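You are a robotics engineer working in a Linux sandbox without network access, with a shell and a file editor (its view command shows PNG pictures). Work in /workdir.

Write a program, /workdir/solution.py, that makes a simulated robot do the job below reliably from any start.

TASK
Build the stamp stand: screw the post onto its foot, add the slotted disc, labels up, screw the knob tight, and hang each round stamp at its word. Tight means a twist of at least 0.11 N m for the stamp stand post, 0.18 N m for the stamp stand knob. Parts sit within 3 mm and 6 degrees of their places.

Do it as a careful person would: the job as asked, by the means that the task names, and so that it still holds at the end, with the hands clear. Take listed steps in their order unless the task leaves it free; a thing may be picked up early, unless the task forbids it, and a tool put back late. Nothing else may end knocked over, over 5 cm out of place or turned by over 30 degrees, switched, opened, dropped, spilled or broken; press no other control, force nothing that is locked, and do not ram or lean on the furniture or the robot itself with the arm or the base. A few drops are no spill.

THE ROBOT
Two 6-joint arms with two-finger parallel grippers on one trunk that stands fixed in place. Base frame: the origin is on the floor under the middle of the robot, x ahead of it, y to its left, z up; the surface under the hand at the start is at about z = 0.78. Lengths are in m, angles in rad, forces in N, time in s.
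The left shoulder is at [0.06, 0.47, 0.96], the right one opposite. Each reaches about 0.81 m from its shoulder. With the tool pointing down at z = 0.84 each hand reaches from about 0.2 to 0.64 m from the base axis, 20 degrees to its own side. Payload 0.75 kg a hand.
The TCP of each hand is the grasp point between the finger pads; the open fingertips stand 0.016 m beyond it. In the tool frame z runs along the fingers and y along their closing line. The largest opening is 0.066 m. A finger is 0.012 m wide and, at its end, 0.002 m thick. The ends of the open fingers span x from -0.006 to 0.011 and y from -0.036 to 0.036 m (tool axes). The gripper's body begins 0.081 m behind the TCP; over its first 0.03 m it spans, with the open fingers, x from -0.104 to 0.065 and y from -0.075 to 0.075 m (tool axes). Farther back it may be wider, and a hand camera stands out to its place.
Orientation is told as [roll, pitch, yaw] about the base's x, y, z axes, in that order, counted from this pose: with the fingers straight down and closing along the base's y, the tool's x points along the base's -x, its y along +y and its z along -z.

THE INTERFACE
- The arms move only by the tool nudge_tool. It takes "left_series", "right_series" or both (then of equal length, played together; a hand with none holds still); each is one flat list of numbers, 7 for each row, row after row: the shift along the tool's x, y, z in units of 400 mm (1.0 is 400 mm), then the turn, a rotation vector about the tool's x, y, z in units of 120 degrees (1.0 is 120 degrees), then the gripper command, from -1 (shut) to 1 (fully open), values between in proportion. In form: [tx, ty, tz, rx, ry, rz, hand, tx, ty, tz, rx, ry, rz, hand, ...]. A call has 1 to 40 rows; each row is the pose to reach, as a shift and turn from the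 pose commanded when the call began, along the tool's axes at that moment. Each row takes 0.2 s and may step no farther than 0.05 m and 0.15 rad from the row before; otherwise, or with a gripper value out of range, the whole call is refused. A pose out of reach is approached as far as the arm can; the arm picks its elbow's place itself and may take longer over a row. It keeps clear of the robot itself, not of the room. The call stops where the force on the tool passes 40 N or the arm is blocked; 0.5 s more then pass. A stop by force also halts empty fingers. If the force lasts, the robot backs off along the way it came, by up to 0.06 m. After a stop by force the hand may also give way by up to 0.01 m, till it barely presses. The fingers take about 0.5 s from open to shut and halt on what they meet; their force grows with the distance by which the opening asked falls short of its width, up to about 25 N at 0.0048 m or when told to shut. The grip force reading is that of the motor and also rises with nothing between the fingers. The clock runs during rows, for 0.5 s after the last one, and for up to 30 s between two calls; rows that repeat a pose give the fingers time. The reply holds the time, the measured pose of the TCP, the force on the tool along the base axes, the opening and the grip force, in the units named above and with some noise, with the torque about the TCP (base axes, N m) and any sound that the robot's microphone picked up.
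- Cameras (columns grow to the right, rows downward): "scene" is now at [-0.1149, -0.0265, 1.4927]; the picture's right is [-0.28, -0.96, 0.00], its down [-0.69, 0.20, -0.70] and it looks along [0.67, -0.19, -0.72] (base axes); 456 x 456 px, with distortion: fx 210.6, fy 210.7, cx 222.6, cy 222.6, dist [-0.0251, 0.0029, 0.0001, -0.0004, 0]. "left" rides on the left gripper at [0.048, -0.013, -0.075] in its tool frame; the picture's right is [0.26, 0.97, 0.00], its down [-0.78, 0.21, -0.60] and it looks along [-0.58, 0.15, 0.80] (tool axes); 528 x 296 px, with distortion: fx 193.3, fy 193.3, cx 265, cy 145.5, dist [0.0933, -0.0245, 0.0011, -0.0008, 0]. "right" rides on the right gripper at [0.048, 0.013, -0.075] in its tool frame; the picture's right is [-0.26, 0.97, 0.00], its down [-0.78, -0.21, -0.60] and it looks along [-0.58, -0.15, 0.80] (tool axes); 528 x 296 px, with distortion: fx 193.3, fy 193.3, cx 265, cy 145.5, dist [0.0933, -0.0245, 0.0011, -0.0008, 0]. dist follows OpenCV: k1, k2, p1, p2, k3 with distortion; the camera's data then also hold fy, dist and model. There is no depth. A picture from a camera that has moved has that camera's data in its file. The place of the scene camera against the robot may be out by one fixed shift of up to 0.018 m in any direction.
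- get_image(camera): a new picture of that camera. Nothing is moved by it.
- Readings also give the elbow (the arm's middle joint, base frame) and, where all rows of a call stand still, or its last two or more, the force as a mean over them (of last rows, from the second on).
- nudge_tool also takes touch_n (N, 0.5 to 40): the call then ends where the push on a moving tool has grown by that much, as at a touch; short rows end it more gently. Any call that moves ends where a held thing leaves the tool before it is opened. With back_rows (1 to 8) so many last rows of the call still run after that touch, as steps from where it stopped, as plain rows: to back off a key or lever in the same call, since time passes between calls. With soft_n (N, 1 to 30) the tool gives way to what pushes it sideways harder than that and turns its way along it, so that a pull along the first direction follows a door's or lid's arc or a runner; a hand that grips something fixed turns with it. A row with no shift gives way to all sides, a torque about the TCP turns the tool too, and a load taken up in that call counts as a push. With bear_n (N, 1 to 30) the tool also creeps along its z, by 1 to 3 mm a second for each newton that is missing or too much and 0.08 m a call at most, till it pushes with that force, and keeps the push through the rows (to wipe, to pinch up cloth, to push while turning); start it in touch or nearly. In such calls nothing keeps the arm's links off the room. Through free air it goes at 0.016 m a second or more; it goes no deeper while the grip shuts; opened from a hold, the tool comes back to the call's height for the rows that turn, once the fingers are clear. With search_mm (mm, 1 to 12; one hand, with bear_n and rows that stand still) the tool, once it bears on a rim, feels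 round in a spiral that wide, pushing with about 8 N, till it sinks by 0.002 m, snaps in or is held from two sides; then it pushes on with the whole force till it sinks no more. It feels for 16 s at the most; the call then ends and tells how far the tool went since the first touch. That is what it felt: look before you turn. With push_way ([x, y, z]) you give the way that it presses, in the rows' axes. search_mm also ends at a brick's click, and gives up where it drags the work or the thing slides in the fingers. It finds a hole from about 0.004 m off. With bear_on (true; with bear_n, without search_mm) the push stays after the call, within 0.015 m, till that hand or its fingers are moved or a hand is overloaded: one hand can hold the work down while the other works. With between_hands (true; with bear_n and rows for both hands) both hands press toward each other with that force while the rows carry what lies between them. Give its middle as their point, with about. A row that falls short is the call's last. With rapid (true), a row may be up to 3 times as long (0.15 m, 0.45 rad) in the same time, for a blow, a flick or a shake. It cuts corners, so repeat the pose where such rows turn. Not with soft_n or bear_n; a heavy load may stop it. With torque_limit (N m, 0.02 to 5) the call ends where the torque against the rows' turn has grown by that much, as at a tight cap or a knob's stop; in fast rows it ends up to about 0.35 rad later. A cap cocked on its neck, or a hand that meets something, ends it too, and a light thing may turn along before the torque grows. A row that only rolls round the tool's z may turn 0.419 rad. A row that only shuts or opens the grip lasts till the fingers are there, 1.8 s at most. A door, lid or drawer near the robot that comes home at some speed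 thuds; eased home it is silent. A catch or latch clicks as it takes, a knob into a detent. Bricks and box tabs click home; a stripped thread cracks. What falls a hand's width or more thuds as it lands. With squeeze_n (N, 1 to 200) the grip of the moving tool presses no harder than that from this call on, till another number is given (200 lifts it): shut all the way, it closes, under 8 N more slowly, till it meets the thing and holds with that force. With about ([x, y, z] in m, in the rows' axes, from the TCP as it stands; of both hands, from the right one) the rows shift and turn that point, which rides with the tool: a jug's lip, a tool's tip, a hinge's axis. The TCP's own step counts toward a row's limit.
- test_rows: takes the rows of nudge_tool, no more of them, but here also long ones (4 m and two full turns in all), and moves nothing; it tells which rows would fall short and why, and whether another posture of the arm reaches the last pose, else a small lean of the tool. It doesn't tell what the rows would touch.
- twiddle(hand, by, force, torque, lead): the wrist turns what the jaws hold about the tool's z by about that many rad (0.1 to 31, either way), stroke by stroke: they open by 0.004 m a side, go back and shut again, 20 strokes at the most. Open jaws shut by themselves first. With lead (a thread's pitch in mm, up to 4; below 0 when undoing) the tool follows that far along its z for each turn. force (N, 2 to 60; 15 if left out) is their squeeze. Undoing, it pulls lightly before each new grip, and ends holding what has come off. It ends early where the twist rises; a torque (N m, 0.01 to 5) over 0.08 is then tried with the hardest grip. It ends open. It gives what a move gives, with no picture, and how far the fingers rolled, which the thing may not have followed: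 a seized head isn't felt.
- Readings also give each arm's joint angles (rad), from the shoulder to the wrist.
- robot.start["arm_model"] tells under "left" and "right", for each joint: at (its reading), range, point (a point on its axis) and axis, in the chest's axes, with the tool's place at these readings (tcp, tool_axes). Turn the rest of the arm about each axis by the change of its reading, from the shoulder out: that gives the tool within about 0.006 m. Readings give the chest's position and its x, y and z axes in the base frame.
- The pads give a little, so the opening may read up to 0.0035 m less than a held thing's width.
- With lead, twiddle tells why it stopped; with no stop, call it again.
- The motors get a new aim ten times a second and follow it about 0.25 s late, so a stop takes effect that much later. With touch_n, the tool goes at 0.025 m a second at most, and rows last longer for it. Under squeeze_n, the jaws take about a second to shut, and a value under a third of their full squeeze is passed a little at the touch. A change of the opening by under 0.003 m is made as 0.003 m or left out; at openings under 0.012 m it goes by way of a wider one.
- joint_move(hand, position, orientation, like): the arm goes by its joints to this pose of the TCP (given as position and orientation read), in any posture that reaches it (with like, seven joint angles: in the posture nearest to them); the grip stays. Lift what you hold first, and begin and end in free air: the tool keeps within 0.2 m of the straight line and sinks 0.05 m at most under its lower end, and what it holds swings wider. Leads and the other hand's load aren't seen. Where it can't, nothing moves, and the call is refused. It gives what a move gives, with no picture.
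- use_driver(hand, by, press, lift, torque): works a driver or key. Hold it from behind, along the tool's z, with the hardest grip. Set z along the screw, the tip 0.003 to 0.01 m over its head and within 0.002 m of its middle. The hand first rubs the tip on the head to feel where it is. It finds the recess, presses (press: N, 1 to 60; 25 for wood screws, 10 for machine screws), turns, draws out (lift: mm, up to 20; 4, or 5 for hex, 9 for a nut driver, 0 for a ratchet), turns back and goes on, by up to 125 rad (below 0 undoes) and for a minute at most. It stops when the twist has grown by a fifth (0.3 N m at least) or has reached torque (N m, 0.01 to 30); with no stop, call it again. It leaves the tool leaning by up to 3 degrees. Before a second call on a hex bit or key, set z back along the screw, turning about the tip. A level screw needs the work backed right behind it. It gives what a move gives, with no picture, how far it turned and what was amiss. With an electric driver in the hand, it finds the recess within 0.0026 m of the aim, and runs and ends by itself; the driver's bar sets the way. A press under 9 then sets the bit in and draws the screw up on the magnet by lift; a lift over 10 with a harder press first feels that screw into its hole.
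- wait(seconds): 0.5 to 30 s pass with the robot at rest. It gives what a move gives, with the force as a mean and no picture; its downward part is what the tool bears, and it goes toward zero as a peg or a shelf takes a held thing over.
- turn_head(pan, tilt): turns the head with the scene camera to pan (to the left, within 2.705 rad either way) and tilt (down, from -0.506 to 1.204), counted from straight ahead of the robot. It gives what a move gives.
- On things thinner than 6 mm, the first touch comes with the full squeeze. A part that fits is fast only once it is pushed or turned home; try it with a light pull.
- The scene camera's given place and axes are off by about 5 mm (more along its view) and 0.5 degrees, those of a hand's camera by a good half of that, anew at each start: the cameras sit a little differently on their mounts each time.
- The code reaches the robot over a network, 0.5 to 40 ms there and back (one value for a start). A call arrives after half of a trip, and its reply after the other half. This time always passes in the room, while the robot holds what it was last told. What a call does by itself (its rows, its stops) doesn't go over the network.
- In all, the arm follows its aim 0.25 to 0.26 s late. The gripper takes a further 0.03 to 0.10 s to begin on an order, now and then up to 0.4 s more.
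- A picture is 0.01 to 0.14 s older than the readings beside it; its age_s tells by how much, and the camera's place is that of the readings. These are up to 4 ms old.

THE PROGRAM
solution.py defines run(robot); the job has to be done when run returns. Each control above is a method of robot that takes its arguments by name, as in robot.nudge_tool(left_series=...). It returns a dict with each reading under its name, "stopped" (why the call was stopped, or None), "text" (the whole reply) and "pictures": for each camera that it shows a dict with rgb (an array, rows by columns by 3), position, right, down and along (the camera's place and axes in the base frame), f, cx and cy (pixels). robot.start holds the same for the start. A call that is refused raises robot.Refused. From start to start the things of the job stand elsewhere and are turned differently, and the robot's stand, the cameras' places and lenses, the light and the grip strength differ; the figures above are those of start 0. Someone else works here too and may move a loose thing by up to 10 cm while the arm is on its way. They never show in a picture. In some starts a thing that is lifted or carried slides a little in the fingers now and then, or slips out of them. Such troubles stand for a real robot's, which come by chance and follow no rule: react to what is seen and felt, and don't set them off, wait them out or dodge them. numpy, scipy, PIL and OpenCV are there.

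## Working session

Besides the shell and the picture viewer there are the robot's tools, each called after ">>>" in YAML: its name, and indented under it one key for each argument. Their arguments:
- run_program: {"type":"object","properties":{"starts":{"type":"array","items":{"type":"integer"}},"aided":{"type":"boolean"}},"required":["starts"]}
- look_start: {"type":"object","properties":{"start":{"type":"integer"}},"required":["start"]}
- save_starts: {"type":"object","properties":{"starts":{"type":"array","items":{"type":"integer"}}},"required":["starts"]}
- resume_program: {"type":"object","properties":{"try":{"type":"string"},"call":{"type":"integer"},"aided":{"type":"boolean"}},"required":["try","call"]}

Start 0 reads:
time_s: 0.0
left_position: [0.2899, 0.0077, 1.0371]
left_orientation: [0.014, 0.007, -0.002]
left_ft_force: [0.0, -0.6, 0.0]
left_moment: [0.02, -0.01, -0.01]
left_opening: 0.066
left_finger_force: 0.1
left_joint angles: [1.11, 0.648, 0.0, 0.675, 0.0, 1.834, 1.107]
left_elbow: [0.162, 0.265, 1.1632]
right_position: [0.3448, -0.33, 1.0433]
right_orientation: [-0.004, 0.008, 0.002]
right_ft_force: [0.0, 0.1, -0.1]
right_moment: [-0.03, 0.01, 0.0]
right_opening: 0.066
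right_finger_force: 0.1
right_joint angles: [0.457, -0.131, 0.0, 1.775, 0.0, 1.506, 0.456]
right_elbow: [0.078, -0.4609, 1.2649]
chest position: [-0.0, 0.0001, 0.96]
chest axes: [[1.0, 0.0, 0.0], [0.0, 1.0, 0.0], [0.0, 0.0, 1.0]]
head pan, tilt: [-0.281, 0.798]
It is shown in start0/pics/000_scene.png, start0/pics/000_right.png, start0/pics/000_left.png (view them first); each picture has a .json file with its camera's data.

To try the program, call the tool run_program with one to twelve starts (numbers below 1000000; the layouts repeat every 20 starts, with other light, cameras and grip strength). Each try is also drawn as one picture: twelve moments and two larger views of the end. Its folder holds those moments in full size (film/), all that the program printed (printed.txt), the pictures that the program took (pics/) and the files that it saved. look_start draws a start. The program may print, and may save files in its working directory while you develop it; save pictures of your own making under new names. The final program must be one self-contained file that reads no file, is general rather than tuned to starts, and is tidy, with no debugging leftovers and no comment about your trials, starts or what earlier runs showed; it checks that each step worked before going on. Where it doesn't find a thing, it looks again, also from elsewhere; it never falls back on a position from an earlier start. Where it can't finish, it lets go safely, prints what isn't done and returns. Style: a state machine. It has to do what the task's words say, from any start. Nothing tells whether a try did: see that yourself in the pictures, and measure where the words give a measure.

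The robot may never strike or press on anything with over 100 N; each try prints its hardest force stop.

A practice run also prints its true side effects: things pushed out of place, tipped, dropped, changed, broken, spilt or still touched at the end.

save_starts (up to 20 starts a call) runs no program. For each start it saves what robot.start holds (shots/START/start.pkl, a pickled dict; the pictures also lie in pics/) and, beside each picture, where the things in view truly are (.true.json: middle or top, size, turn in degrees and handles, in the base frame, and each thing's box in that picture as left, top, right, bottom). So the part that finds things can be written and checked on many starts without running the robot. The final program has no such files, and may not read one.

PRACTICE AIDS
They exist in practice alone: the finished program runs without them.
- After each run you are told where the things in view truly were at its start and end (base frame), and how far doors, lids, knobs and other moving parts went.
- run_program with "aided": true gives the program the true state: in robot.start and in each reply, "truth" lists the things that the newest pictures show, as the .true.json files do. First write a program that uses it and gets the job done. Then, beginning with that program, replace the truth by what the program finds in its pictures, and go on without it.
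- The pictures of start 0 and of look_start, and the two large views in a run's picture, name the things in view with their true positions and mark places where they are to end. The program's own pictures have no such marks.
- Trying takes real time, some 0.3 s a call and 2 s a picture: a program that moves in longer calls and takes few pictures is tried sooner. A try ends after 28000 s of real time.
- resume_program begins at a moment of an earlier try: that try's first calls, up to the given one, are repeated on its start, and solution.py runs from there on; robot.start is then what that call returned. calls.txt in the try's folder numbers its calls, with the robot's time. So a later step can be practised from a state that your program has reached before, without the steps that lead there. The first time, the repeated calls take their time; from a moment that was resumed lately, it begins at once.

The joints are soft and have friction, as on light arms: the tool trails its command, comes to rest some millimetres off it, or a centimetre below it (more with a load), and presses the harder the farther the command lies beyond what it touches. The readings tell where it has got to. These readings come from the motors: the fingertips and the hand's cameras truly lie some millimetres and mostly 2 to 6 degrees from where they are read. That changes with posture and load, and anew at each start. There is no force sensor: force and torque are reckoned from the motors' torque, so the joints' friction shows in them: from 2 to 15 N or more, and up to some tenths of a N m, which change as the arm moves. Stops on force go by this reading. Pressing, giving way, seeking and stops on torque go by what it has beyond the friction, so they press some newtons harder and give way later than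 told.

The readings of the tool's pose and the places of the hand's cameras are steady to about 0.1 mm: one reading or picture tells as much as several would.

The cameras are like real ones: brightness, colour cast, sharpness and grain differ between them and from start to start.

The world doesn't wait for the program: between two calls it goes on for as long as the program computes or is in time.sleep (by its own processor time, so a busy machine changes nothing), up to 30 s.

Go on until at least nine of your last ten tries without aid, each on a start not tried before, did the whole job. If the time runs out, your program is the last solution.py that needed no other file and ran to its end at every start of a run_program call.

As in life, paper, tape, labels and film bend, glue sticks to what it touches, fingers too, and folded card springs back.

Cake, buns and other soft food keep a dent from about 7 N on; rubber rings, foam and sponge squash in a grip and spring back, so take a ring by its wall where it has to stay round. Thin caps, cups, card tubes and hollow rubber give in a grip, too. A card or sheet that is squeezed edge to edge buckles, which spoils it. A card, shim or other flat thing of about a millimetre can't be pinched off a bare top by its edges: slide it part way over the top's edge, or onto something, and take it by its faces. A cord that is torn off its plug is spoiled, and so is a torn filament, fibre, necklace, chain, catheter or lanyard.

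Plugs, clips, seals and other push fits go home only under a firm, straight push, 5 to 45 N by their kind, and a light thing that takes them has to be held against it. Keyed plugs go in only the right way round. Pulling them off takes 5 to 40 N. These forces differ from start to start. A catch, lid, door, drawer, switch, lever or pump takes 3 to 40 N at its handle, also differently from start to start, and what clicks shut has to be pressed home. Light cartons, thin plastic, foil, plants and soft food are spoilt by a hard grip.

```bash
cd /workdir; ls -laR . | head -50; cat start0/pics/*.json; nproc; free -g; python3 -c "import cv2, numpy, scipy; print(cv2.__version__, numpy.__version__, scipy.__version__)"; pip list 2>/dev/null
```

```text
.:
total 16
drwxr-xr-x  4 agent agent 4096 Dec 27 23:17 .
drwxr-xr-x 22 root  root  4096 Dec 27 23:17 ..
drwxr-xr-x  2 agent agent 4096 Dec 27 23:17 pics
drwxr-xr-x  3 agent agent 4096 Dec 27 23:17 start0

./pics:
total 8
drwxr-xr-x 2 agent agent 4096 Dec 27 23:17 .
drwxr-xr-x 4 agent agent 4096 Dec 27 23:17 ..

./start0:
total 12
drwxr-xr-x 3 agent agent 4096 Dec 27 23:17 .
drwxr-xr-x 4 agent agent 4096 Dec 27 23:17 ..
drwxr-xr-x 2 agent agent 4096 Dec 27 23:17 pics

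./start0/pics:
total 768
drwxr-xr-x 2 agent agent   4096 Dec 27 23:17 .
drwxr-xr-x 3 agent agent   4096 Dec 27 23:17 ..
-rw-r--r-- 1 agent agent    276 Jan  1  1970 000_left.json
-rw-r--r-- 1 agent agent 221545 Jan  1  1970 000_left.png
-rw-r--r-- 1 agent agent    278 Jan  1  1970 000_right.json
-rw-r--r-- 1 agent agent 212587 Jan  1  1970 000_right.png
-rw-r--r-- 1 agent agent    278 Jan  1  1970 000_scene.json
-rw-r--r-- 1 agent agent 323744 Jan  1  1970 000_scene.png
{"position": [0.2418, -0.0066, 1.1114], "right": [-0.2549, 0.9669, 0.0152], "down": [0.78, 0.1964, 0.5942], "along": [0.5714, 0.1633, -0.8042], "f": 193.3, "cx": 265.0, "cy": 145.5, "fy": 193.3, "dist": [0.0933, -0.0245, 0.0011, -0.0008, 0], "model": "radial", "age_s": 0.021}{"position": [0.2977, -0.316, 1.1181], "right": [0.2541, 0.9671, -0.0059], "down": [0.7811, -0.2016, 0.591], "along": [0.5704, -0.1548, -0.8067], "f": 193.3, "cx": 265.0, "cy": 145.5, "fy": 193.3, "dist": [0.0933, -0.0245, 0.0011, -0.0008, 0], "model": "radial", "age_s": 0.026}{"position": [-0.1149, -0.0265, 1.4927], "right": [-0.277, -0.9609, 0.0], "down": [-0.6872, 0.1981, -0.699], "along": [0.6716, -0.1936, -0.7151], "f": 210.6, "cx": 222.6, "cy": 222.6, "fy": 210.7, "dist": [-0.0251, 0.0029, 0.0001, -0.0004, 0], "model": "radial", "age_s": 0.039}2
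               total        used        free      shared  buff/cache   available
Mem:               3           0           3           0           0           3
Swap:              0           0           0
4.12.0 2.3.5 1.16.1
```

View /workdir/start0/pics/000_scene.png

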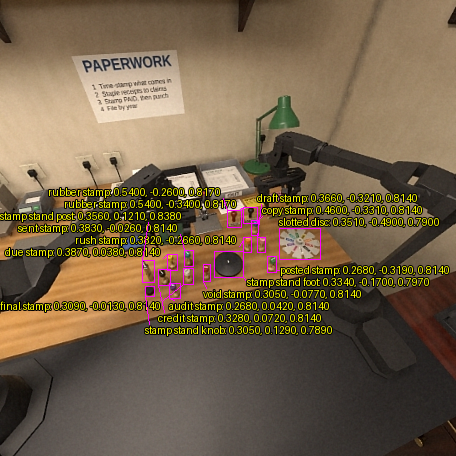

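View /workdir/start0/pics/000_right.png

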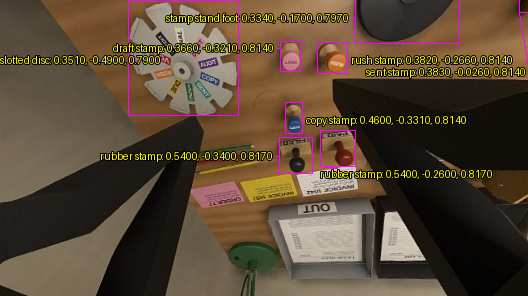

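View /workdir/start0/pics/000_left.png

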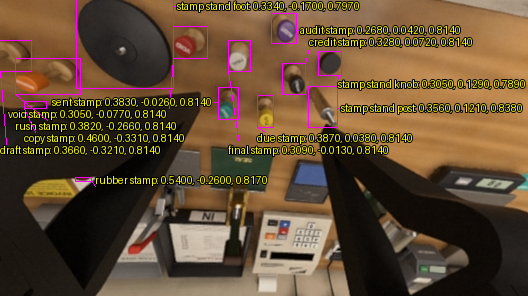

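>>> save_starts:
  starts: [0,1,2,3,4,5,6,7,8,9,10,11,12,13,14,15,16,17,18,19]

```text
shots/0: start.pkl, pics/000_scene.true.json, pics/000_right.true.json, pics/000_left.true.json
shots/1: start.pkl, pics/000_scene.true.json, pics/000_right.true.json, pics/000_left.true.json
shots/2: start.pkl, pics/000_scene.true.json, pics/000_right.true.json, pics/000_left.true.json
shots/3: start.pkl, pics/000_scene.true.json, pics/000_right.true.json, pics/000_left.true.json
shots/4: start.pkl, pics/000_scene.true.json, pics/000_right.true.json, pics/000_left.true.json
shots/5: start.pkl, pics/000_scene.true.json, pics/000_right.true.json, pics/000_left.true.json
shots/6: start.pkl, pics/000_scene.true.json, pics/000_right.true.json, pics/000_left.true.json
shots/7: start.pkl, pics/000_scene.true.json, pics/000_right.true.json, pics/000_left.true.json
shots/8: start.pkl, pics/000_scene.true.json, pics/000_right.true.json, pics/000_left.true.json
shots/9: start.pkl, pics/000_scene.true.json, pics/000_right.true.json, pics/000_left.true.json
shots/10: start.pkl, pics/000_scene.true.json, pics/000_right.true.json, pics/000_left.true.json
shots/11: start.pkl, pics/000_scene.true.json, pics/000_right.true.json, pics/000_left.true.json
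shots/12: start.pkl, pics/000_scene.true.json, pics/000_right.true.json, pics/000_left.true.json
shots/13: start.pkl, pics/000_scene.true.json, pics/000_right.true.json, pics/000_left.true.json
shots/14: start.pkl, pics/000_scene.true.json, pics/000_right.true.json, pics/000_left.true.json
shots/15: start.pkl, pics/000_scene.true.json, pics/000_right.true.json, pics/000_left.true.json
shots/16: start.pkl, pics/000_scene.true.json, pics/000_right.true.json, pics/000_left.true.json
shots/17: start.pkl, pics/000_scene.true.json, pics/000_right.true.json, pics/000_left.true.json
shots/18: start.pkl, pics/000_scene.true.json, pics/000_right.true.json, pics/000_left.true.json
shots/19: start.pkl, pics/000_scene.true.json, pics/000_right.true.json, pics/000_left.true.json
```

>>> look_start:
  start: 1

```text
time_s: 0.0
left_position: [0.2893, -0.0224, 0.9921]
left_orientation: [0.014, 0.005, 0.0]
left_ft_force: [-0.7, -0.1, 0.3]
left_moment: [0.01, -0.02, 0.01]
left_opening: 0.0661
left_finger_force: 0.1
left_joint angles: [1.136, 0.771, 0.0, 0.606, 0.0, 1.782, 1.134]
left_elbow: [0.1659, 0.242, 1.134]
right_position: [0.3489, -0.4142, 1.0655]
right_orientation: [-0.004, 0.009, 0.002]
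right_ft_force: [-0.3, -0.2, -0.3]
right_moment: [0.04, -0.03, -0.01]
right_opening: 0.0661
right_finger_force: 0.1
right_joint angles: [0.192, -0.208, 0.0, 1.78, -0.002, 1.58, 0.19]
right_elbow: [0.056, -0.471, 1.2662]
chest position: [0.0003, 0.0001, 0.9599]
chest axes: [[1.0, 0.0, 0.0], [0.0, 1.0, 0.0], [0.0, 0.0, 1.0]]
head pan, tilt: [-0.353, 0.949]
pictures: runs/002_start1/pics/000_scene.png, runs/002_start1/pics/000_right.png, runs/002_start1/pics/000_left.png
```

```bash
cd /workdir; ls -R shots/0 runs; cat shots/0/pics/000_scene.true.json; echo; python3 -c "
import pickle
d=pickle.load(open('shots/0/start.pkl','rb'))
for k,v in d.items():
    if k!='pictures': print(k,v)
for k,v in d['pictures'].items(): print(k,{a:(b if a!='rgb' else b.shape) for a,b in v.items()})
"
```

```text
runs:
002_start1

runs/002_start1:
pics

runs/002_start1/pics:
000_left.json
000_left.png
000_right.json
000_right.png
000_scene.json
000_scene.png

shots/0:
pics
start.pkl

shots/0/pics:
000_left.json
000_left.png
000_left.true.json
000_right.json
000_right.png
000_right.true.json
000_scene.json
000_scene.png
000_scene.true.json
{"time_s": 0.0, "things": [{"name": "stamp stand foot", "centre": [0.334, -0.17, 0.797], "size": [0.112, 0.112, 0.034], "yaw": 91.0, "tilt": 0, "foot_top_z": [0.78, 0.814], "box": [214, 251, 243, 277]}, {"name": "slotted disc", "centre": [0.351, -0.49, 0.79], "size": [0.168, 0.167, 0.02], "yaw": -37.0, "tilt": 0, "foot_top_z": [0.78, 0.8], "box": [279, 228, 320, 259]}, {"name": "void stamp", "centre": [0.305, -0.077, 0.814], "size": [0.028, 0.028, 0.069], "yaw": -112.0, "tilt": 0, "foot_top_z": [0.78, 0.849], "box": [203, 264, 210, 281]}, {"name": "rush stamp", "centre": [0.382, -0.266, 0.814], "size": [0.028, 0.028, 0.069], "yaw": -115.0, "tilt": 0, "foot_top_z":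 [0.78, 0.849], "box": [243, 237, 251, 252]}, {"name": "due stamp", "centre": [0.387, 0.038, 0.814], "size": [0.028, 0.028, 0.069], "yaw": -161.0, "tilt": 0, "foot_top_z": [0.78, 0.849], "box": [167, 254, 177, 270]}, {"name": "posted stamp", "centre": [0.268, -0.319, 0.814], "size": [0.028, 0.028, 0.069], "yaw": -77.0, "tilt": 0, "foot_top_z": [0.78, 0.849], "box": [267, 256, 276, 272]}, {"name": "sent stamp", "centre": [0.383, -0.026, 0.814], "size": [0.028, 0.028, 0.069], "yaw": -148.0, "tilt": 0, "foot_top_z": [0.78, 0.849], "box": [184, 250, 193, 266]}, {"name": "copy stamp", "centre": [0.46, -0.331, 0.814], "size": [0.028, 0.028, 0.069], "yaw": -96.0, "tilt": 0, "foot_top_z": [0.78, 0.849], "box": [251, 220, 258, 235]}, {"name": "audit stamp", "centre": [0.268, 0.042, 0.814], "size": [0.028, 0.028, 0.069], "yaw": -114.0, "tilt": 0, "foot_top_z": [0.78, 0.849], "box": [169, 283, 180, 298]}, {"name": "draft stamp", "centre": [0.366, -0.321, 0.814], "size": [0.028, 0.028, 0.069], "yaw": -105.0, "tilt": 0, "foot_top_z": [0.78, 0.849], "box": [257, 237, 265, 252]}, {"name": "final stamp", "centre": [0.309, -0.013, 0.814], "size": [0.028, 0.028, 0.069], "yaw": -56.0, "tilt": 0, "foot_top_z": [0.78, 0.849], "box": [183, 268, 193, 284]}, {"name": "credit stamp", "centre": [0.328, 0.072, 0.814], "size": [0.028, 0.028, 0.069], "yaw": 27.0, "tilt": 0, "foot_top_z": [0.78, 0.849], "box": [158, 269, 170, 285]}, {"name": "stamp stand post", "centre": [0.356, 0.121, 0.838], "size": [0.02, 0.02, 0.116], "yaw": -62.0, "tilt": 0, "foot_top_z": [0.78, 0.896], "box": [142, 260, 154, 282]}, {"name": "stamp stand knob", "centre": [0.305, 0.129, 0.789], "size": [0.03, 0.03, 0.018], "yaw": -114.0, "tilt": 0, "foot_top_z": [0.78, 0.798], "box": [145, 286, 154, 296]}, {"name": "rubber stamp",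 "centre": [0.54, -0.34, 0.817], "size": [0.06, 0.03, 0.075], "yaw": -90.0, "tilt": 0, "foot_top_z": [0.78, 0.855], "box": [243, 207, 257, 223]}, {"name": "rubber stamp", "centre": [0.54, -0.26, 0.817], "size": [0.06, 0.03, 0.075], "yaw": -94.0, "tilt": 0, "foot_top_z": [0.78, 0.855], "box": [227, 210, 241, 227]}]}
stopped None
text time_s: 0.0
left_position: [0.2899, 0.0077, 1.0371]
left_orientation: [0.014, 0.007, -0.002]
left_ft_force: [0.0, -0.6, 0.0]
left_moment: [0.02, -0.01, -0.01]
left_opening: 0.066
left_finger_force: 0.1
left_joint angles: [1.11, 0.648, 0.0, 0.675, 0.0, 1.834, 1.107]
left_elbow: [0.162, 0.265, 1.1632]
right_position: [0.3448, -0.33, 1.0433]
right_orientation: [-0.004, 0.008, 0.002]
right_ft_force: [0.0, 0.1, -0.1]
right_moment: [-0.03, 0.01, 0.0]
right_opening: 0.066
right_finger_force: 0.1
right_joint angles: [0.457, -0.131, 0.0, 1.775, 0.0, 1.506, 0.456]
right_elbow: [0.078, -0.4609, 1.2649]
chest position: [-0.0, 0.0001, 0.96]
chest axes: [[1.0, 0.0, 0.0], [0.0, 1.0, 0.0], [0.0, 0.0, 1.0]]
head pan, tilt: [-0.281, 0.798]
time_s 0.0
left_position [0.2899, 0.0077, 1.0371]
left_orientation [0.014, 0.007, -0.002]
left_ft_force [0.0, -0.6, 0.0]
left_moment [0.02, -0.01, -0.01]
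left_opening 0.066
left_finger_force 0.1
left_joint angles [1.11, 0.648, 0.0, 0.675, 0.0, 1.834, 1.107]
left_elbow [0.162, 0.265, 1.1632]
right_position [0.3448, -0.33, 1.0433]
right_orientation [-0.004, 0.008, 0.002]
right_ft_force [0.0, 0.1, -0.1]
right_moment [-0.03, 0.01, 0.0]
right_opening 0.066
right_finger_force 0.1
right_joint angles [0.457, -0.131, 0.0, 1.775, 0.0, 1.506, 0.456]
right_elbow [0.078, -0.4609, 1.2649]
chest position [-0.0, 0.0001, 0.96]
chest axes [[1.0, 0.0, 0.0], [0.0, 1.0, 0.0], [0.0, 0.0, 1.0]]
head pan, tilt [-0.281, 0.798]
arm_model {'left': {'at': [1.10916, 0.64752, 0.0, 0.67579, 0.00035, 1.83399, 1.10654], 'range': [[-3.05433, 3.05433], [-1.81514, 1.22173], [0.0, 0.0], [0.03491, 3.10669], [-3.05433, 3.05433], [-1.8326, 2.19911], [-3.05433, 3.05433]], 'point': [[0.06, 0.47, -0.0481], [0.06, 0.47, 0.0], [0.06, 0.47, 0.0], [0.1617, 0.2654, 0.2033], [0.2481, 0.0918, 0.2523], [0.2913, 0.005, 0.2768], [0.2905, 0.0065, 0.1721]], 'axis': [[0.0, 0.0, -1.0], [0.8954, 0.4454, 0.0], [0.0, 0.0, 0.0], [0.8954, 0.4454, 0.0], [-0.4318, 0.8681, -0.2449], [0.8954, 0.4453, -0.0003], [0.0072, -0.0139, 0.9999]], 'slides': [False, False, False, False, False, False, False], 'tcp': [0.2899, 0.0078, 0.0771], 'tool_axes': [[-1.0, 0.0018, 0.0065], [0.0019, 0.9999, 0.0139], [-0.0064, 0.0139, -0.9999]]}, 'right': {'at': [0.45658, -0.13073, 0.0, 1.77535, 0.00052, 1.50692, 0.45466], 'range': [[-3.05433, 3.05433], [-1.81514, 1.22173], [0.0, 0.0], [0.03491, 3.10669], [-3.05433, 3.05433], [-1.8326, 2.19911], [-3.05433, 3.05433]], 'point': [[0.06, -0.47, -0.048], [0.06, -0.47, 0.0], [0.06, -0.47, 0.0], [0.0779, -0.4612, 0.3052], [0.2569, -0.3733, 0.2904], [0.3464, -0.3293, 0.2831], [0.3455, -0.3297, 0.1783]], 'axis': [[0.0, 0.0, 1.0], [-0.4409, 0.8975, 0.0], [0.0, 0.0, 0.0],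 [-0.4409, 0.8975, 0.0], [0.8951, 0.4397, -0.0738], [-0.4409, 0.8976, 0.0006], [-0.0092, -0.0038, -1.0]], 'slides': [False, False, False, False, False, False, False], 'tcp': [0.3447, -0.33, 0.0833], 'tool_axes': [[-1.0, -0.0011, 0.0084], [-0.0011, 1.0, -0.0038], [-0.0084, -0.0038, -1.0]]}}
scene {'position': array([-0.1149, -0.0265,  1.4927]), 'right': array([-0.277 , -0.9609,  0.    ]), 'down': array([-0.6872,  0.1981, -0.699 ]), 'along': array([ 0.6716, -0.1936, -0.7151]), 'f': 210.6, 'cx': 222.6, 'cy': 222.6, 'fy': 210.7, 'dist': array([-0.0251,  0.0029,  0.0001, -0.0004,  0.    ]), 'model': 'radial', 'age_s': 0.039, 'rgb': (456, 456, 3)}
right {'position': array([ 0.2977, -0.316 ,  1.1181]), 'right': array([ 0.2541,  0.9671, -0.0059]), 'down': array([ 0.7811, -0.2016,  0.591 ]), 'along': array([ 0.5704, -0.1548, -0.8067]), 'f': 193.3, 'cx': 265.0, 'cy': 145.5, 'fy': 193.3, 'dist': array([ 0.0933, -0.0245,  0.0011, -0.0008,  0.    ]), 'model': 'radial', 'age_s': 0.026, 'rgb': (296, 528, 3)}
left {'position': array([ 0.2418, -0.0066,  1.1114]), 'right': array([-0.2549,  0.9669,  0.0152]), 'down': array([0.78  , 0.1964, 0.5942]), 'along': array([ 0.5714,  0.1633, -0.8042]), 'f': 193.3, 'cx': 265.0, 'cy': 145.5, 'fy': 193.3, 'dist': array([ 0.0933, -0.0245,  0.0011, -0.0008,  0.    ]), 'model': 'radial', 'age_s': 0.021, 'rgb': (296, 528, 3)}
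```

View /workdir/runs/002_start1/pics/000_scene.png

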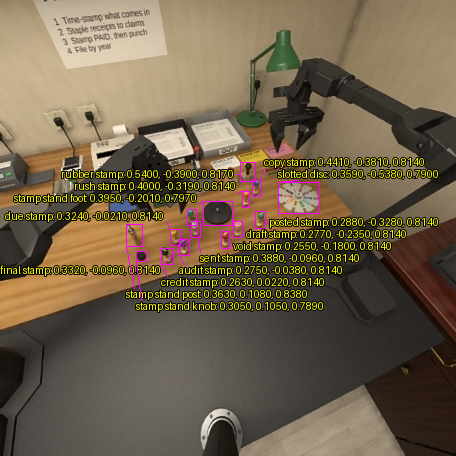

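```bash
cd /workdir; cat > tab.py <<'E'
import json,pickle,numpy as np
for s in range(20):
    th={}
    for c in ['scene','left','right']:
        for t in json.load(open(f'shots/{s}/pics/000_{c}.true.json'))['things']:
            th[t['name']+(str(t['centre']) if t['name']=='rubber stamp' else '')]=t
    d=pickle.load(open(f'shots/{s}/start.pkl','rb'))
    print('==',s,d['left_position'],d['right_position'],d['head pan, tilt'] if 'head pan, tilt' in d else '',d['chest position'])
    for n,t in th.items():
        if 'stand' in n or 'disc' in n or 'rubber' in n: print('  ',t['name'],t['centre'],t['size'],t['yaw'],t['tilt'],t['foot_top_z'])
    print('  ',[(n.split()[0],t['centre'][:2]) for n,t in th.items() if n.endswith(' stamp') ], set(tuple(t['size']) for n,t in th.items() if n.endswith(' stamp')))
    print('  other',[n for n in th if not('stamp' in n or 'disc' in n)])
E
python3 tab.py
```

```text
== 0 [0.2899, 0.0077, 1.0371] [0.3448, -0.33, 1.0433] [-0.281, 0.798] [-0.0, 0.0001, 0.96]
   stamp stand foot [0.334, -0.17, 0.797] [0.112, 0.112, 0.034] 91.0 0 [0.78, 0.814]
   slotted disc [0.351, -0.49, 0.79] [0.168, 0.167, 0.02] -37.0 0 [0.78, 0.8]
   stamp stand post [0.356, 0.121, 0.838] [0.02, 0.02, 0.116] -62.0 0 [0.78, 0.896]
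   stamp stand knob [0.305, 0.129, 0.789] [0.03, 0.03, 0.018] -114.0 0 [0.78, 0.798]
   rubber stamp [0.54, -0.34, 0.817] [0.06, 0.03, 0.075] -90.0 0 [0.78, 0.855]
   rubber stamp [0.54, -0.26, 0.817] [0.06, 0.03, 0.075] -94.0 0 [0.78, 0.855]
   [('void', [0.305, -0.077]), ('rush', [0.382, -0.266]), ('due', [0.387, 0.038]), ('posted', [0.268, -0.319]), ('sent', [0.383, -0.026]), ('copy', [0.46, -0.331]), ('audit', [0.268, 0.042]), ('draft', [0.366, -0.321]), ('final', [0.309, -0.013]), ('credit', [0.328, 0.072])] {(0.028, 0.028, 0.069)}
  other []
== 1 [0.2893, -0.0224, 0.9921] [0.3489, -0.4142, 1.0655] [-0.353, 0.949] [0.0003, 0.0001, 0.9599]
   stamp stand foot [0.395, -0.201, 0.797] [0.112, 0.112, 0.034] -86.0 0 [0.78, 0.814]
   slotted disc [0.359, -0.538, 0.79] [0.168, 0.167, 0.02] 153.0 0 [0.78, 0.8]
   stamp stand post [0.363, 0.108, 0.838] [0.02, 0.02, 0.116] -92.0 0 [0.78, 0.896]
   stamp stand knob [0.305, 0.105, 0.789] [0.03, 0.03, 0.018] -85.0 0 [0.78, 0.798]
   rubber stamp [0.54, -0.39, 0.817] [0.06, 0.03, 0.075] -90.0 0 [0.78, 0.855]
   [('void', [0.255, -0.18]), ('rush', [0.4, -0.319]), ('due', [0.324, -0.021]), ('posted', [0.288, -0.328]), ('sent', [0.388, -0.096]), ('copy', [0.441, -0.381]), ('audit', [0.275, -0.038]), ('draft', [0.277, -0.235]), ('final', [0.332, -0.096]), ('credit', [0.263, 0.022])] {(0.028, 0.028, 0.069)}
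  other ['seal embosser lever']
== 2 [0.352, 0.0376, 0.9911] [0.3454, -0.35, 1.0739] [-0.325, 0.735] [0.0001, 0.0001, 0.96]
   stamp stand foot [0.443, -0.199, 0.797] [0.112, 0.112, 0.034] -92.0 0 [0.78, 0.814]
   slotted disc [0.416, -0.49, 0.79] [0.168, 0.167, 0.02] -36.0 0 [0.78, 0.8]
   stamp stand post [0.507, 0.08, 0.838] [0.02, 0.02, 0.116] -94.0 0 [0.78, 0.896]
   stamp stand knob [0.38, 0.144, 0.789] [0.03, 0.03, 0.018] -7.0 0 [0.78, 0.798]
   [('void', [0.376, -0.08]), ('rush', [0.339, -0.248]), ('due', [0.43, -0.075]), ('posted', [0.328, -0.302]), ('sent', [0.507, -0.069]), ('copy', [0.512, -0.304]), ('audit', [0.345, -0.03]), ('draft', [0.382, -0.325]), ('final', [0.336, -0.158]), ('credit', [0.495, 0.004])] {(0.028, 0.028, 0.069)}
  other ['seal embosser lever', 'seal embosser']
== 3 [0.2902, -0.0047, 0.9923] [0.4027, -0.4395, 1.094] [-0.318, 1.07] [-0.0, -0.0001, 0.9602]
   stamp stand foot [0.364, -0.153, 0.797] [0.112, 0.112, 0.034] -111.0 0 [0.78, 0.814]
   slotted disc [0.362, -0.456, 0.79] [0.168, 0.167, 0.02] -32.0 0 [0.78, 0.8]
   stamp stand post [0.373, 0.102, 0.838] [0.02, 0.02, 0.116] -99.0 0 [0.78, 0.896]
   stamp stand knob [0.414, 0.213, 0.789] [0.03, 0.03, 0.018] 122.0 0 [0.78, 0.798]
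   rubber stamp [0.54, -0.34, 0.817] [0.06, 0.03, 0.075] -90.0 0 [0.78, 0.855]
   [('void', [0.321, -0.046]), ('rush', [0.395, -0.305]), ('due', [0.454, 0.002]), ('posted', [0.277, -0.304]), ('sent', [0.375, -0.02]), ('copy', [0.46, -0.274]), ('audit', [0.251, -0.086]), ('draft', [0.258, -0.218]), ('final', [0.294, 0.051]), ('credit', [0.42, 0.069])] {(0.028, 0.028, 0.069)}
  other ['seal embosser lever']
== 4 [0.3524, 0.0315, 0.9914] [0.4365, -0.4003, 1.0204] [-0.246, 0.74] [0.0001, 0.0001, 0.9598]
   stamp stand foot [0.437, -0.196, 0.797] [0.112, 0.112, 0.034] -46.0 0 [0.78, 0.814]
   slotted disc [0.463, -0.513, 0.79] [0.168, 0.167, 0.02] -167.0 0 [0.78, 0.8]
   stamp stand post [0.518, 0.078, 0.838] [0.02, 0.02, 0.116] -98.0 0 [0.78, 0.896]
   stamp stand knob [0.459, 0.101, 0.789] [0.03, 0.03, 0.018] -104.0 0 [0.78, 0.798]
   rubber stamp [0.64, -0.34, 0.817] [0.06, 0.03, 0.075] -90.0 0 [0.78, 0.855]
   [('void', [0.351, -0.047]), ('rush', [0.462, -0.372]), ('due', [0.551, 0.026]), ('posted', [0.38, -0.33]), ('sent', [0.492, -0.034]), ('copy', [0.529, -0.345]), ('audit', [0.37, 0.054]), ('draft', [0.428, -0.326]), ('final', [0.425, -0.032]), ('credit', [0.427, 0.019])] {(0.028, 0.028, 0.069)}
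  other ['blunt pencil']
== 5 [0.3531, 0.0316, 1.0139] [0.4038, -0.4094, 1.0934] [-0.344, 1.072] [0.0002, 0.0, 0.9599]
   stamp stand foot [0.421, -0.241, 0.797] [0.112, 0.112, 0.034] -1.0 0 [0.78, 0.814]
   slotted disc [0.409, -0.58, 0.79] [0.168, 0.167, 0.02] 38.0 0 [0.78, 0.8]
   stamp stand post [0.517, 0.068, 0.838] [0.02, 0.02, 0.116] -94.0 0 [0.78, 0.896]
   stamp stand knob [0.307, 0.05, 0.789] [0.03, 0.03, 0.018] 116.0 0 [0.78, 0.798]
   rubber stamp [0.59, -0.39, 0.817] [0.06, 0.03, 0.075] -90.0 0 [0.78, 0.855]
   [('void', [0.518, -0.182]), ('rush', [0.515, -0.273]), ('due', [0.415, 0.035]), ('posted', [0.314, -0.3]), ('sent', [0.408, -0.11]), ('copy', [0.512, -0.356]), ('audit', [0.306, -0.06]), ('draft', [0.399, -0.38]), ('final', [0.317, -0.194]), ('credit', [0.417, -0.058])] {(0.028, 0.028, 0.069)}
  other ['seal embosser lever']
== 6 [0.3521, 0.0354, 1.0115] [0.3889, -0.3453, 1.0776] [-0.251, 0.988] [0.0001, -0.0001, 0.96]
   stamp stand foot [0.324, -0.165, 0.797] [0.112, 0.112, 0.034] -92.0 0 [0.78, 0.814]
   slotted disc [0.397, -0.429, 0.79] [0.168, 0.167, 0.02] 172.0 0 [0.78, 0.8]
   stamp stand post [0.444, 0.13, 0.838] [0.02, 0.02, 0.116] -127.0 0 [0.78, 0.896]
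   stamp stand knob [0.342, 0.198, 0.789] [0.03, 0.03, 0.018] -111.0 0 [0.78, 0.798]
   rubber stamp [0.54, -0.34, 0.817] [0.06, 0.03, 0.075] -90.0 0 [0.78, 0.855]
   [('void', [0.355, -0.022]), ('rush', [0.376, -0.273]), ('due', [0.376, 0.081]), ('posted', [0.243, -0.274]), ('sent', [0.433, -0.05]), ('copy', [0.461, -0.205]), ('audit', [0.272, 0.084]), ('draft', [0.308, -0.286]), ('final', [0.297, -0.037]), ('credit', [0.257, 0.026])] {(0.028, 0.028, 0.069)}
  other ['seal embosser lever']
== 7 [0.3542, 0.0105, 0.9913] [0.3728, -0.3103, 1.0367] [-0.4, 1.012] [-0.0002, -0.0001, 0.9597]
   stamp stand foot [0.453, -0.173, 0.797] [0.112, 0.112, 0.034] -134.0 0 [0.78, 0.814]
   slotted disc [0.384, -0.527, 0.79] [0.168, 0.167, 0.02] -85.0 0 [0.78, 0.8]
   stamp stand post [0.458, 0.13, 0.838] [0.02, 0.02, 0.116] -52.0 0 [0.78, 0.896]
   stamp stand knob [0.317, 0.123, 0.789] [0.03, 0.03, 0.018] 43.0 0 [0.78, 0.798]
   rubber stamp [0.59, -0.34, 0.817] [0.06, 0.03, 0.075] -90.0 0 [0.78, 0.855]
   [('void', [0.321, -0.065]), ('rush', [0.391, -0.356]), ('due', [0.516, 0.099]), ('posted', [0.446, -0.405]), ('sent', [0.411, -0.059]), ('copy', [0.514, -0.307]), ('audit', [0.408, 0.1]), ('draft', [0.333, -0.215]), ('final', [0.3, -0.124]), ('credit', [0.296, 0.022])] {(0.028, 0.028, 0.069)}
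  other ['seal embosser lever']
== 8 [0.2898, 0.0076, 1.0389] [0.4047, -0.3464, 1.0431] [-0.363, 0.822] [-0.0002, -0.0002, 0.9597]
   stamp stand foot [0.331, -0.18, 0.797] [0.112, 0.112, 0.034] -95.0 0 [0.78, 0.814]
   slotted disc [0.371, -0.47, 0.79] [0.168, 0.167, 0.02] -34.0 0 [0.78, 0.8]
   stamp stand post [0.458, -0.018, 0.838] [0.02, 0.02, 0.116] -112.0 0 [0.78, 0.896]
   stamp stand knob [0.327, 0.136, 0.789] [0.03, 0.03, 0.018] -167.0 0 [0.78, 0.798]
   rubber stamp [0.54, -0.34, 0.817] [0.06, 0.03, 0.075] -90.0 0 [0.78, 0.855]
   rubber stamp [0.54, -0.26, 0.817] [0.06, 0.03, 0.075] -94.0 0 [0.78, 0.855]
   [('void', [0.313, -0.072]), ('rush', [0.454, -0.211]), ('due', [0.376, -0.009]), ('posted', [0.283, -0.317]), ('sent', [0.413, -0.076]), ('copy', [0.452, -0.312]), ('audit', [0.269, 0.044]), ('draft', [0.343, -0.29]), ('final', [0.261, -0.038]), ('credit', [0.412, 0.047])] {(0.028, 0.028, 0.069)}
  other []
== 9 [0.2896, -0.0069, 0.9918] [0.4199, -0.431, 1.0189] [-0.377, 0.82] [0.0002, 0.0, 0.9601]
   stamp stand foot [0.354, -0.22, 0.797] [0.112, 0.112, 0.034] 158.0 0 [0.78, 0.814]
   slotted disc [0.381, -0.553, 0.79] [0.168, 0.167, 0.02] 50.0 0 [0.78, 0.8]
   stamp stand post [0.391, 0.088, 0.838] [0.02, 0.02, 0.116] -54.0 0 [0.78, 0.896]
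   stamp stand knob [0.304, 0.124, 0.789] [0.03, 0.03, 0.018] 7.0 0 [0.78, 0.798]
   rubber stamp [0.54, -0.39, 0.817] [0.06, 0.03, 0.075] -90.0 0 [0.78, 0.855]
   rubber stamp [0.54, -0.31, 0.817] [0.06, 0.03, 0.075] -94.0 0 [0.78, 0.855]
   [('void', [0.332, -0.103]), ('rush', [0.468, -0.303]), ('due', [0.421, 0.029]), ('posted', [0.284, -0.33]), ('sent', [0.414, -0.065]), ('copy', [0.402, -0.369]), ('audit', [0.329, 0.044]), ('draft', [0.347, -0.401]), ('final', [0.243, -0.138]), ('credit', [0.339, -0.008])] {(0.028, 0.028, 0.069)}
  other []
== 10 [0.2894, -0.0158, 0.9923] [0.3056, -0.3567, 1.0228] [-0.421, 1.044] [0.0, 0.0001, 0.9599]
   stamp stand foot [0.358, -0.237, 0.797] [0.112, 0.112, 0.034] 121.0 0 [0.78, 0.814]
   slotted disc [0.348, -0.519, 0.79] [0.168, 0.167, 0.02] 48.0 0 [0.78, 0.8]
   stamp stand post [0.457, 0.087, 0.838] [0.02, 0.02, 0.116] -72.0 0 [0.78, 0.896]
   stamp stand knob [0.321, 0.093, 0.789] [0.03, 0.03, 0.018] -108.0 0 [0.78, 0.798]
   rubber stamp [0.54, -0.39, 0.817] [0.06, 0.03, 0.075] -90.0 0 [0.78, 0.855]
   rubber stamp [0.54, -0.31, 0.817] [0.06, 0.03, 0.075] -94.0 0 [0.78, 0.855]
   [('void', [0.343, -0.079]), ('rush', [0.379, -0.35]), ('due', [0.437, -0.028]), ('posted', [0.271, -0.353]), ('sent', [0.466, -0.143]), ('copy', [0.467, -0.322]), ('audit', [0.287, -0.005]), ('draft', [0.25, -0.267]), ('final', [0.27, -0.066]), ('credit', [0.401, -0.081])] {(0.028, 0.028, 0.069)}
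  other []
== 11 [0.2884, 0.028, 1.0451] [0.3295, -0.2574, 1.092] [-0.34, 0.791] [0.0, -0.0, 0.9599]
   stamp stand foot [0.423, -0.162, 0.797] [0.112, 0.112, 0.034] 100.0 0 [0.78, 0.814]
   slotted disc [0.375, -0.518, 0.79] [0.168, 0.167, 0.02] 117.0 0 [0.78, 0.8]
   stamp stand post [0.292, 0.076, 0.838] [0.02, 0.02, 0.116] -79.0 0 [0.78, 0.896]
   stamp stand knob [0.355, 0.09, 0.789] [0.03, 0.03, 0.018] -62.0 0 [0.78, 0.798]
   rubber stamp [0.54, -0.26, 0.817] [0.06, 0.03, 0.075] -94.0 0 [0.78, 0.855]
   [('void', [0.255, -0.144]), ('rush', [0.418, -0.258]), ('due', [0.363, -0.027]), ('posted', [0.28, -0.35]), ('sent', [0.455, -0.013]), ('copy', [0.404, -0.345]), ('audit', [0.245, -0.024]), ('draft', [0.347, -0.299]), ('final', [0.308, -0.072]), ('credit', [0.251, 0.029])] {(0.028, 0.028, 0.069)}
  other ['seal embosser lever']
== 12 [0.3539, -0.0021, 0.9917] [0.2964, -0.4106, 1.0834] [-0.384, 0.92] [0.0001, -0.0001, 0.9601]
   stamp stand foot [0.366, -0.201, 0.797] [0.112, 0.112, 0.034] 107.0 0 [0.78, 0.814]
   slotted disc [0.363, -0.493, 0.79] [0.168, 0.167, 0.02] -138.0 0 [0.78, 0.8]
   stamp stand post [0.358, -0.019, 0.838] [0.02, 0.02, 0.116] -91.0 0 [0.78, 0.896]
   stamp stand knob [0.43, 0.193, 0.789] [0.03, 0.03, 0.018] -11.0 0 [0.78, 0.798]
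   [('void', [0.401, -0.077]), ('rush', [0.388, -0.323]), ('due', [0.43, 0.07]), ('posted', [0.284, -0.326]), ('sent', [0.42, -0.023]), ('copy', [0.454, -0.34]), ('audit', [0.303, 0.082]), ('draft', [0.329, -0.323]), ('final', [0.251, -0.033]), ('credit', [0.3, -0.024])] {(0.028, 0.028, 0.069)}
  other ['seal embosser lever', 'seal embosser']
== 13 [0.2893, -0.0197, 0.9916] [0.3849, -0.3788, 1.0197] [-0.302, 0.935] [-0.0, 0.0001, 0.9601]
   stamp stand foot [0.455, -0.229, 0.797] [0.112, 0.112, 0.034] -147.0 0 [0.78, 0.814]
   slotted disc [0.403, -0.575, 0.79] [0.168, 0.167, 0.02] 60.0 0 [0.78, 0.8]
   stamp stand post [0.393, 0.073, 0.838] [0.02, 0.02, 0.116] -90.0 0 [0.78, 0.896]
   stamp stand knob [0.384, 0.125, 0.789] [0.03, 0.03, 0.018] 47.0 0 [0.78, 0.798]
   rubber stamp [0.59, -0.39, 0.817] [0.06, 0.03, 0.075] -90.0 0 [0.78, 0.855]
   rubber stamp [0.59, -0.31, 0.817] [0.06, 0.03, 0.075] -94.0 0 [0.78, 0.855]
   [('void', [0.345, -0.086]), ('rush', [0.441, -0.375]), ('due', [0.436, -0.104]), ('posted', [0.318, -0.355]), ('sent', [0.48, -0.017]), ('copy', [0.51, -0.388]), ('audit', [0.313, -0.03]), ('draft', [0.386, -0.37]), ('final', [0.309, -0.164]), ('credit', [0.415, -0.042])] {(0.028, 0.028, 0.069)}
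  other []
== 14 [0.3956, 0.4696, 1.0368] [0.3199, -0.4737, 1.0501] [-0.433, 0.923] [0.0, -0.0, 0.96]
   stamp stand foot [0.312, -0.305, 0.797] [0.112, 0.112, 0.034] 1.0 0 [0.78, 0.814]
   slotted disc [0.361, -0.564, 0.79] [0.168, 0.167, 0.02] -38.0 0 [0.78, 0.8]
   stamp stand post [0.467, 0.041, 0.838] [0.02, 0.02, 0.116] -61.0 0 [0.78, 0.896]
   stamp stand knob [0.301, 0.028, 0.789] [0.03, 0.03, 0.018] 73.0 0 [0.78, 0.798]
   [('void', [0.365, -0.18]), ('rush', [0.437, -0.301]), ('due', [0.4, -0.05]), ('posted', [0.258, -0.404]), ('sent', [0.449, -0.105]), ('copy', [0.437, -0.367]), ('audit', [0.259, -0.031]), ('draft', [0.312, -0.397]), ('final', [0.264, -0.13]), ('credit', [0.336, -0.076])] {(0.028, 0.028, 0.069)}
  other ['postal scale tare key', 'postal scale']
== 15 [0.29, -0.005, 0.9926] [0.3349, -0.3333, 1.1249] [-0.328, 0.958] [-0.0002, 0.0001, 0.9599]
   stamp stand foot [0.323, -0.177, 0.797] [0.112, 0.112, 0.034] -95.0 0 [0.78, 0.814]
   slotted disc [0.367, -0.459, 0.79] [0.168, 0.167, 0.02] -39.0 0 [0.78, 0.8]
   stamp stand post [0.385, 0.02, 0.838] [0.02, 0.02, 0.116] -126.0 0 [0.78, 0.896]
   stamp stand knob [0.395, 0.21, 0.789] [0.03, 0.03, 0.018] 58.0 0 [0.78, 0.798]
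   [('void', [0.323, -0.067]), ('rush', [0.459, -0.184]), ('due', [0.39, -0.078]), ('posted', [0.263, -0.306]), ('sent', [0.334, -0.006]), ('copy', [0.397, -0.305]), ('audit', [0.271, 0.083]), ('draft', [0.423, -0.246]), ('final', [0.259, 0.007]), ('credit', [0.343, 0.077])] {(0.028, 0.028, 0.069)}
  other ['seal embosser lever', 'badge slot punch lever']
== 16 [0.3536, 0.0202, 1.015] [0.3499, -0.2294, 1.069] [-0.284, 0.819] [-0.0, -0.0001, 0.9602]
   stamp stand foot [0.458, -0.152, 0.797] [0.112, 0.112, 0.034] 163.0 0 [0.78, 0.814]
   slotted disc [0.449, -0.477, 0.79] [0.168, 0.167, 0.02] -88.0 0 [0.78, 0.8]
   stamp stand post [0.443, 0.145, 0.838] [0.02, 0.02, 0.116] -77.0 0 [0.78, 0.896]
   stamp stand knob [0.301, 0.132, 0.789] [0.03, 0.03, 0.018] -113.0 0 [0.78, 0.798]
   rubber stamp [0.59, -0.26, 0.817] [0.06, 0.03, 0.075] -94.0 0 [0.78, 0.855]
   [('void', [0.314, -0.146]), ('rush', [0.432, -0.318]), ('due', [0.454, 0.095]), ('posted', [0.318, -0.319]), ('sent', [0.488, -0.025]), ('copy', [0.519, -0.265]), ('audit', [0.302, -0.034]), ('draft', [0.336, -0.221]), ('final', [0.405, -0.035]), ('credit', [0.385, 0.023])] {(0.028, 0.028, 0.069)}
  other ['seal embosser lever']
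== 17 [0.3531, 0.0274, 0.9922] [0.3883, -0.4549, 1.1236] [-0.358, 1.03] [0.0001, 0.0001, 0.9601]
   stamp stand foot [0.361, -0.183, 0.797] [0.112, 0.112, 0.034] -164.0 0 [0.78, 0.814]
   slotted disc [0.34, -0.482, 0.79] [0.168, 0.167, 0.02] -13.0 0 [0.78, 0.8]
   stamp stand post [0.44, 0.13, 0.838] [0.02, 0.02, 0.116] -59.0 0 [0.78, 0.896]
   stamp stand knob [0.367, 0.124, 0.789] [0.03, 0.03, 0.018] 55.0 0 [0.78, 0.798]
   [('void', [0.377, -0.062]), ('rush', [0.409, -0.328]), ('due', [0.354, 0.067]), ('posted', [0.242, -0.32]), ('sent', [0.452, -0.036]), ('copy', [0.458, -0.305]), ('audit', [0.244, 0.015]), ('draft', [0.33, -0.339]), ('final', [0.292, -0.036]), ('credit', [0.417, 0.048])] {(0.028, 0.028, 0.069)}
  other ['seal embosser lever', 'seal embosser']
== 18 [0.2889, -0.0102, 0.9928] [0.2809, -0.2158, 1.125] [-0.314, 0.874] [-0.0001, 0.0002, 0.9601]
   stamp stand foot [0.422, -0.186, 0.797] [0.112, 0.112, 0.034] 83.0 0 [0.78, 0.814]
   slotted disc [0.386, -0.501, 0.79] [0.168, 0.167, 0.02] 87.0 0 [0.78, 0.8]
   stamp stand post [0.444, 0.092, 0.838] [0.02, 0.02, 0.116] -129.0 0 [0.78, 0.896]
   stamp stand knob [0.402, 0.145, 0.789] [0.03, 0.03, 0.018] -33.0 0 [0.78, 0.798]
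   [('void', [0.302, -0.126]), ('rush', [0.454, -0.303]), ('due', [0.368, -0.083]), ('posted', [0.333, -0.356]), ('sent', [0.48, -0.062]), ('copy', [0.448, -0.36]), ('audit', [0.328, 0.108]), ('draft', [0.35, -0.294]), ('final', [0.329, 0.018]), ('credit', [0.412, 0.031])] {(0.028, 0.028, 0.069)}
  other ['seal embosser lever', 'badge slot punch lever']
== 19 [0.3539, 0.0006, 0.9914] [0.405, -0.4156, 1.0589] [-0.389, 0.942] [0.0001, -0.0, 0.9598]
   stamp stand foot [0.317, -0.126, 0.797] [0.112, 0.112, 0.034] -97.0 0 [0.78, 0.814]
   slotted disc [0.357, -0.459, 0.79] [0.168, 0.167, 0.02] -41.0 0 [0.78, 0.8]
   stamp stand post [0.463, 0.019, 0.838] [0.02, 0.02, 0.116] -91.0 0 [0.78, 0.896]
   stamp stand knob [0.408, 0.125, 0.789] [0.03, 0.03, 0.018] 89.0 0 [0.78, 0.798]
   rubber stamp [0.54, -0.34, 0.817] [0.06, 0.03, 0.075] -90.0 0 [0.78, 0.855]
   [('void', [0.411, -0.115]), ('rush', [0.47, -0.254]), ('due', [0.414, 0.043]), ('posted', [0.268, -0.264]), ('sent', [0.468, -0.084]), ('copy', [0.412, -0.266]), ('audit', [0.272, 0.106]), ('draft', [0.335, -0.242]), ('final', [0.26, 0.015]), ('credit', [0.329, -0.001])] {(0.028, 0.028, 0.069)}
  other ['seal embosser lever']
```

```bash
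cd /workdir; mkdir -p v; python3 -c "
import cv2,numpy as np
a=[cv2.resize(cv2.imread(f'shots/0/pics/000_{c}.png'),None,fx=2.5,fy=2.5,interpolation=cv2.INTER_CUBIC) for c in ['left','right']]
cv2.imwrite('v/a.png',np.vstack(a))
s=cv2.imread('shots/0/pics/000_scene.png')[170:340,110:350]
cv2.imwrite('v/b.png',cv2.resize(s,None,fx=6,fy=6,interpolation=cv2.INTER_CUBIC))
"
```

```text
(no output)
```

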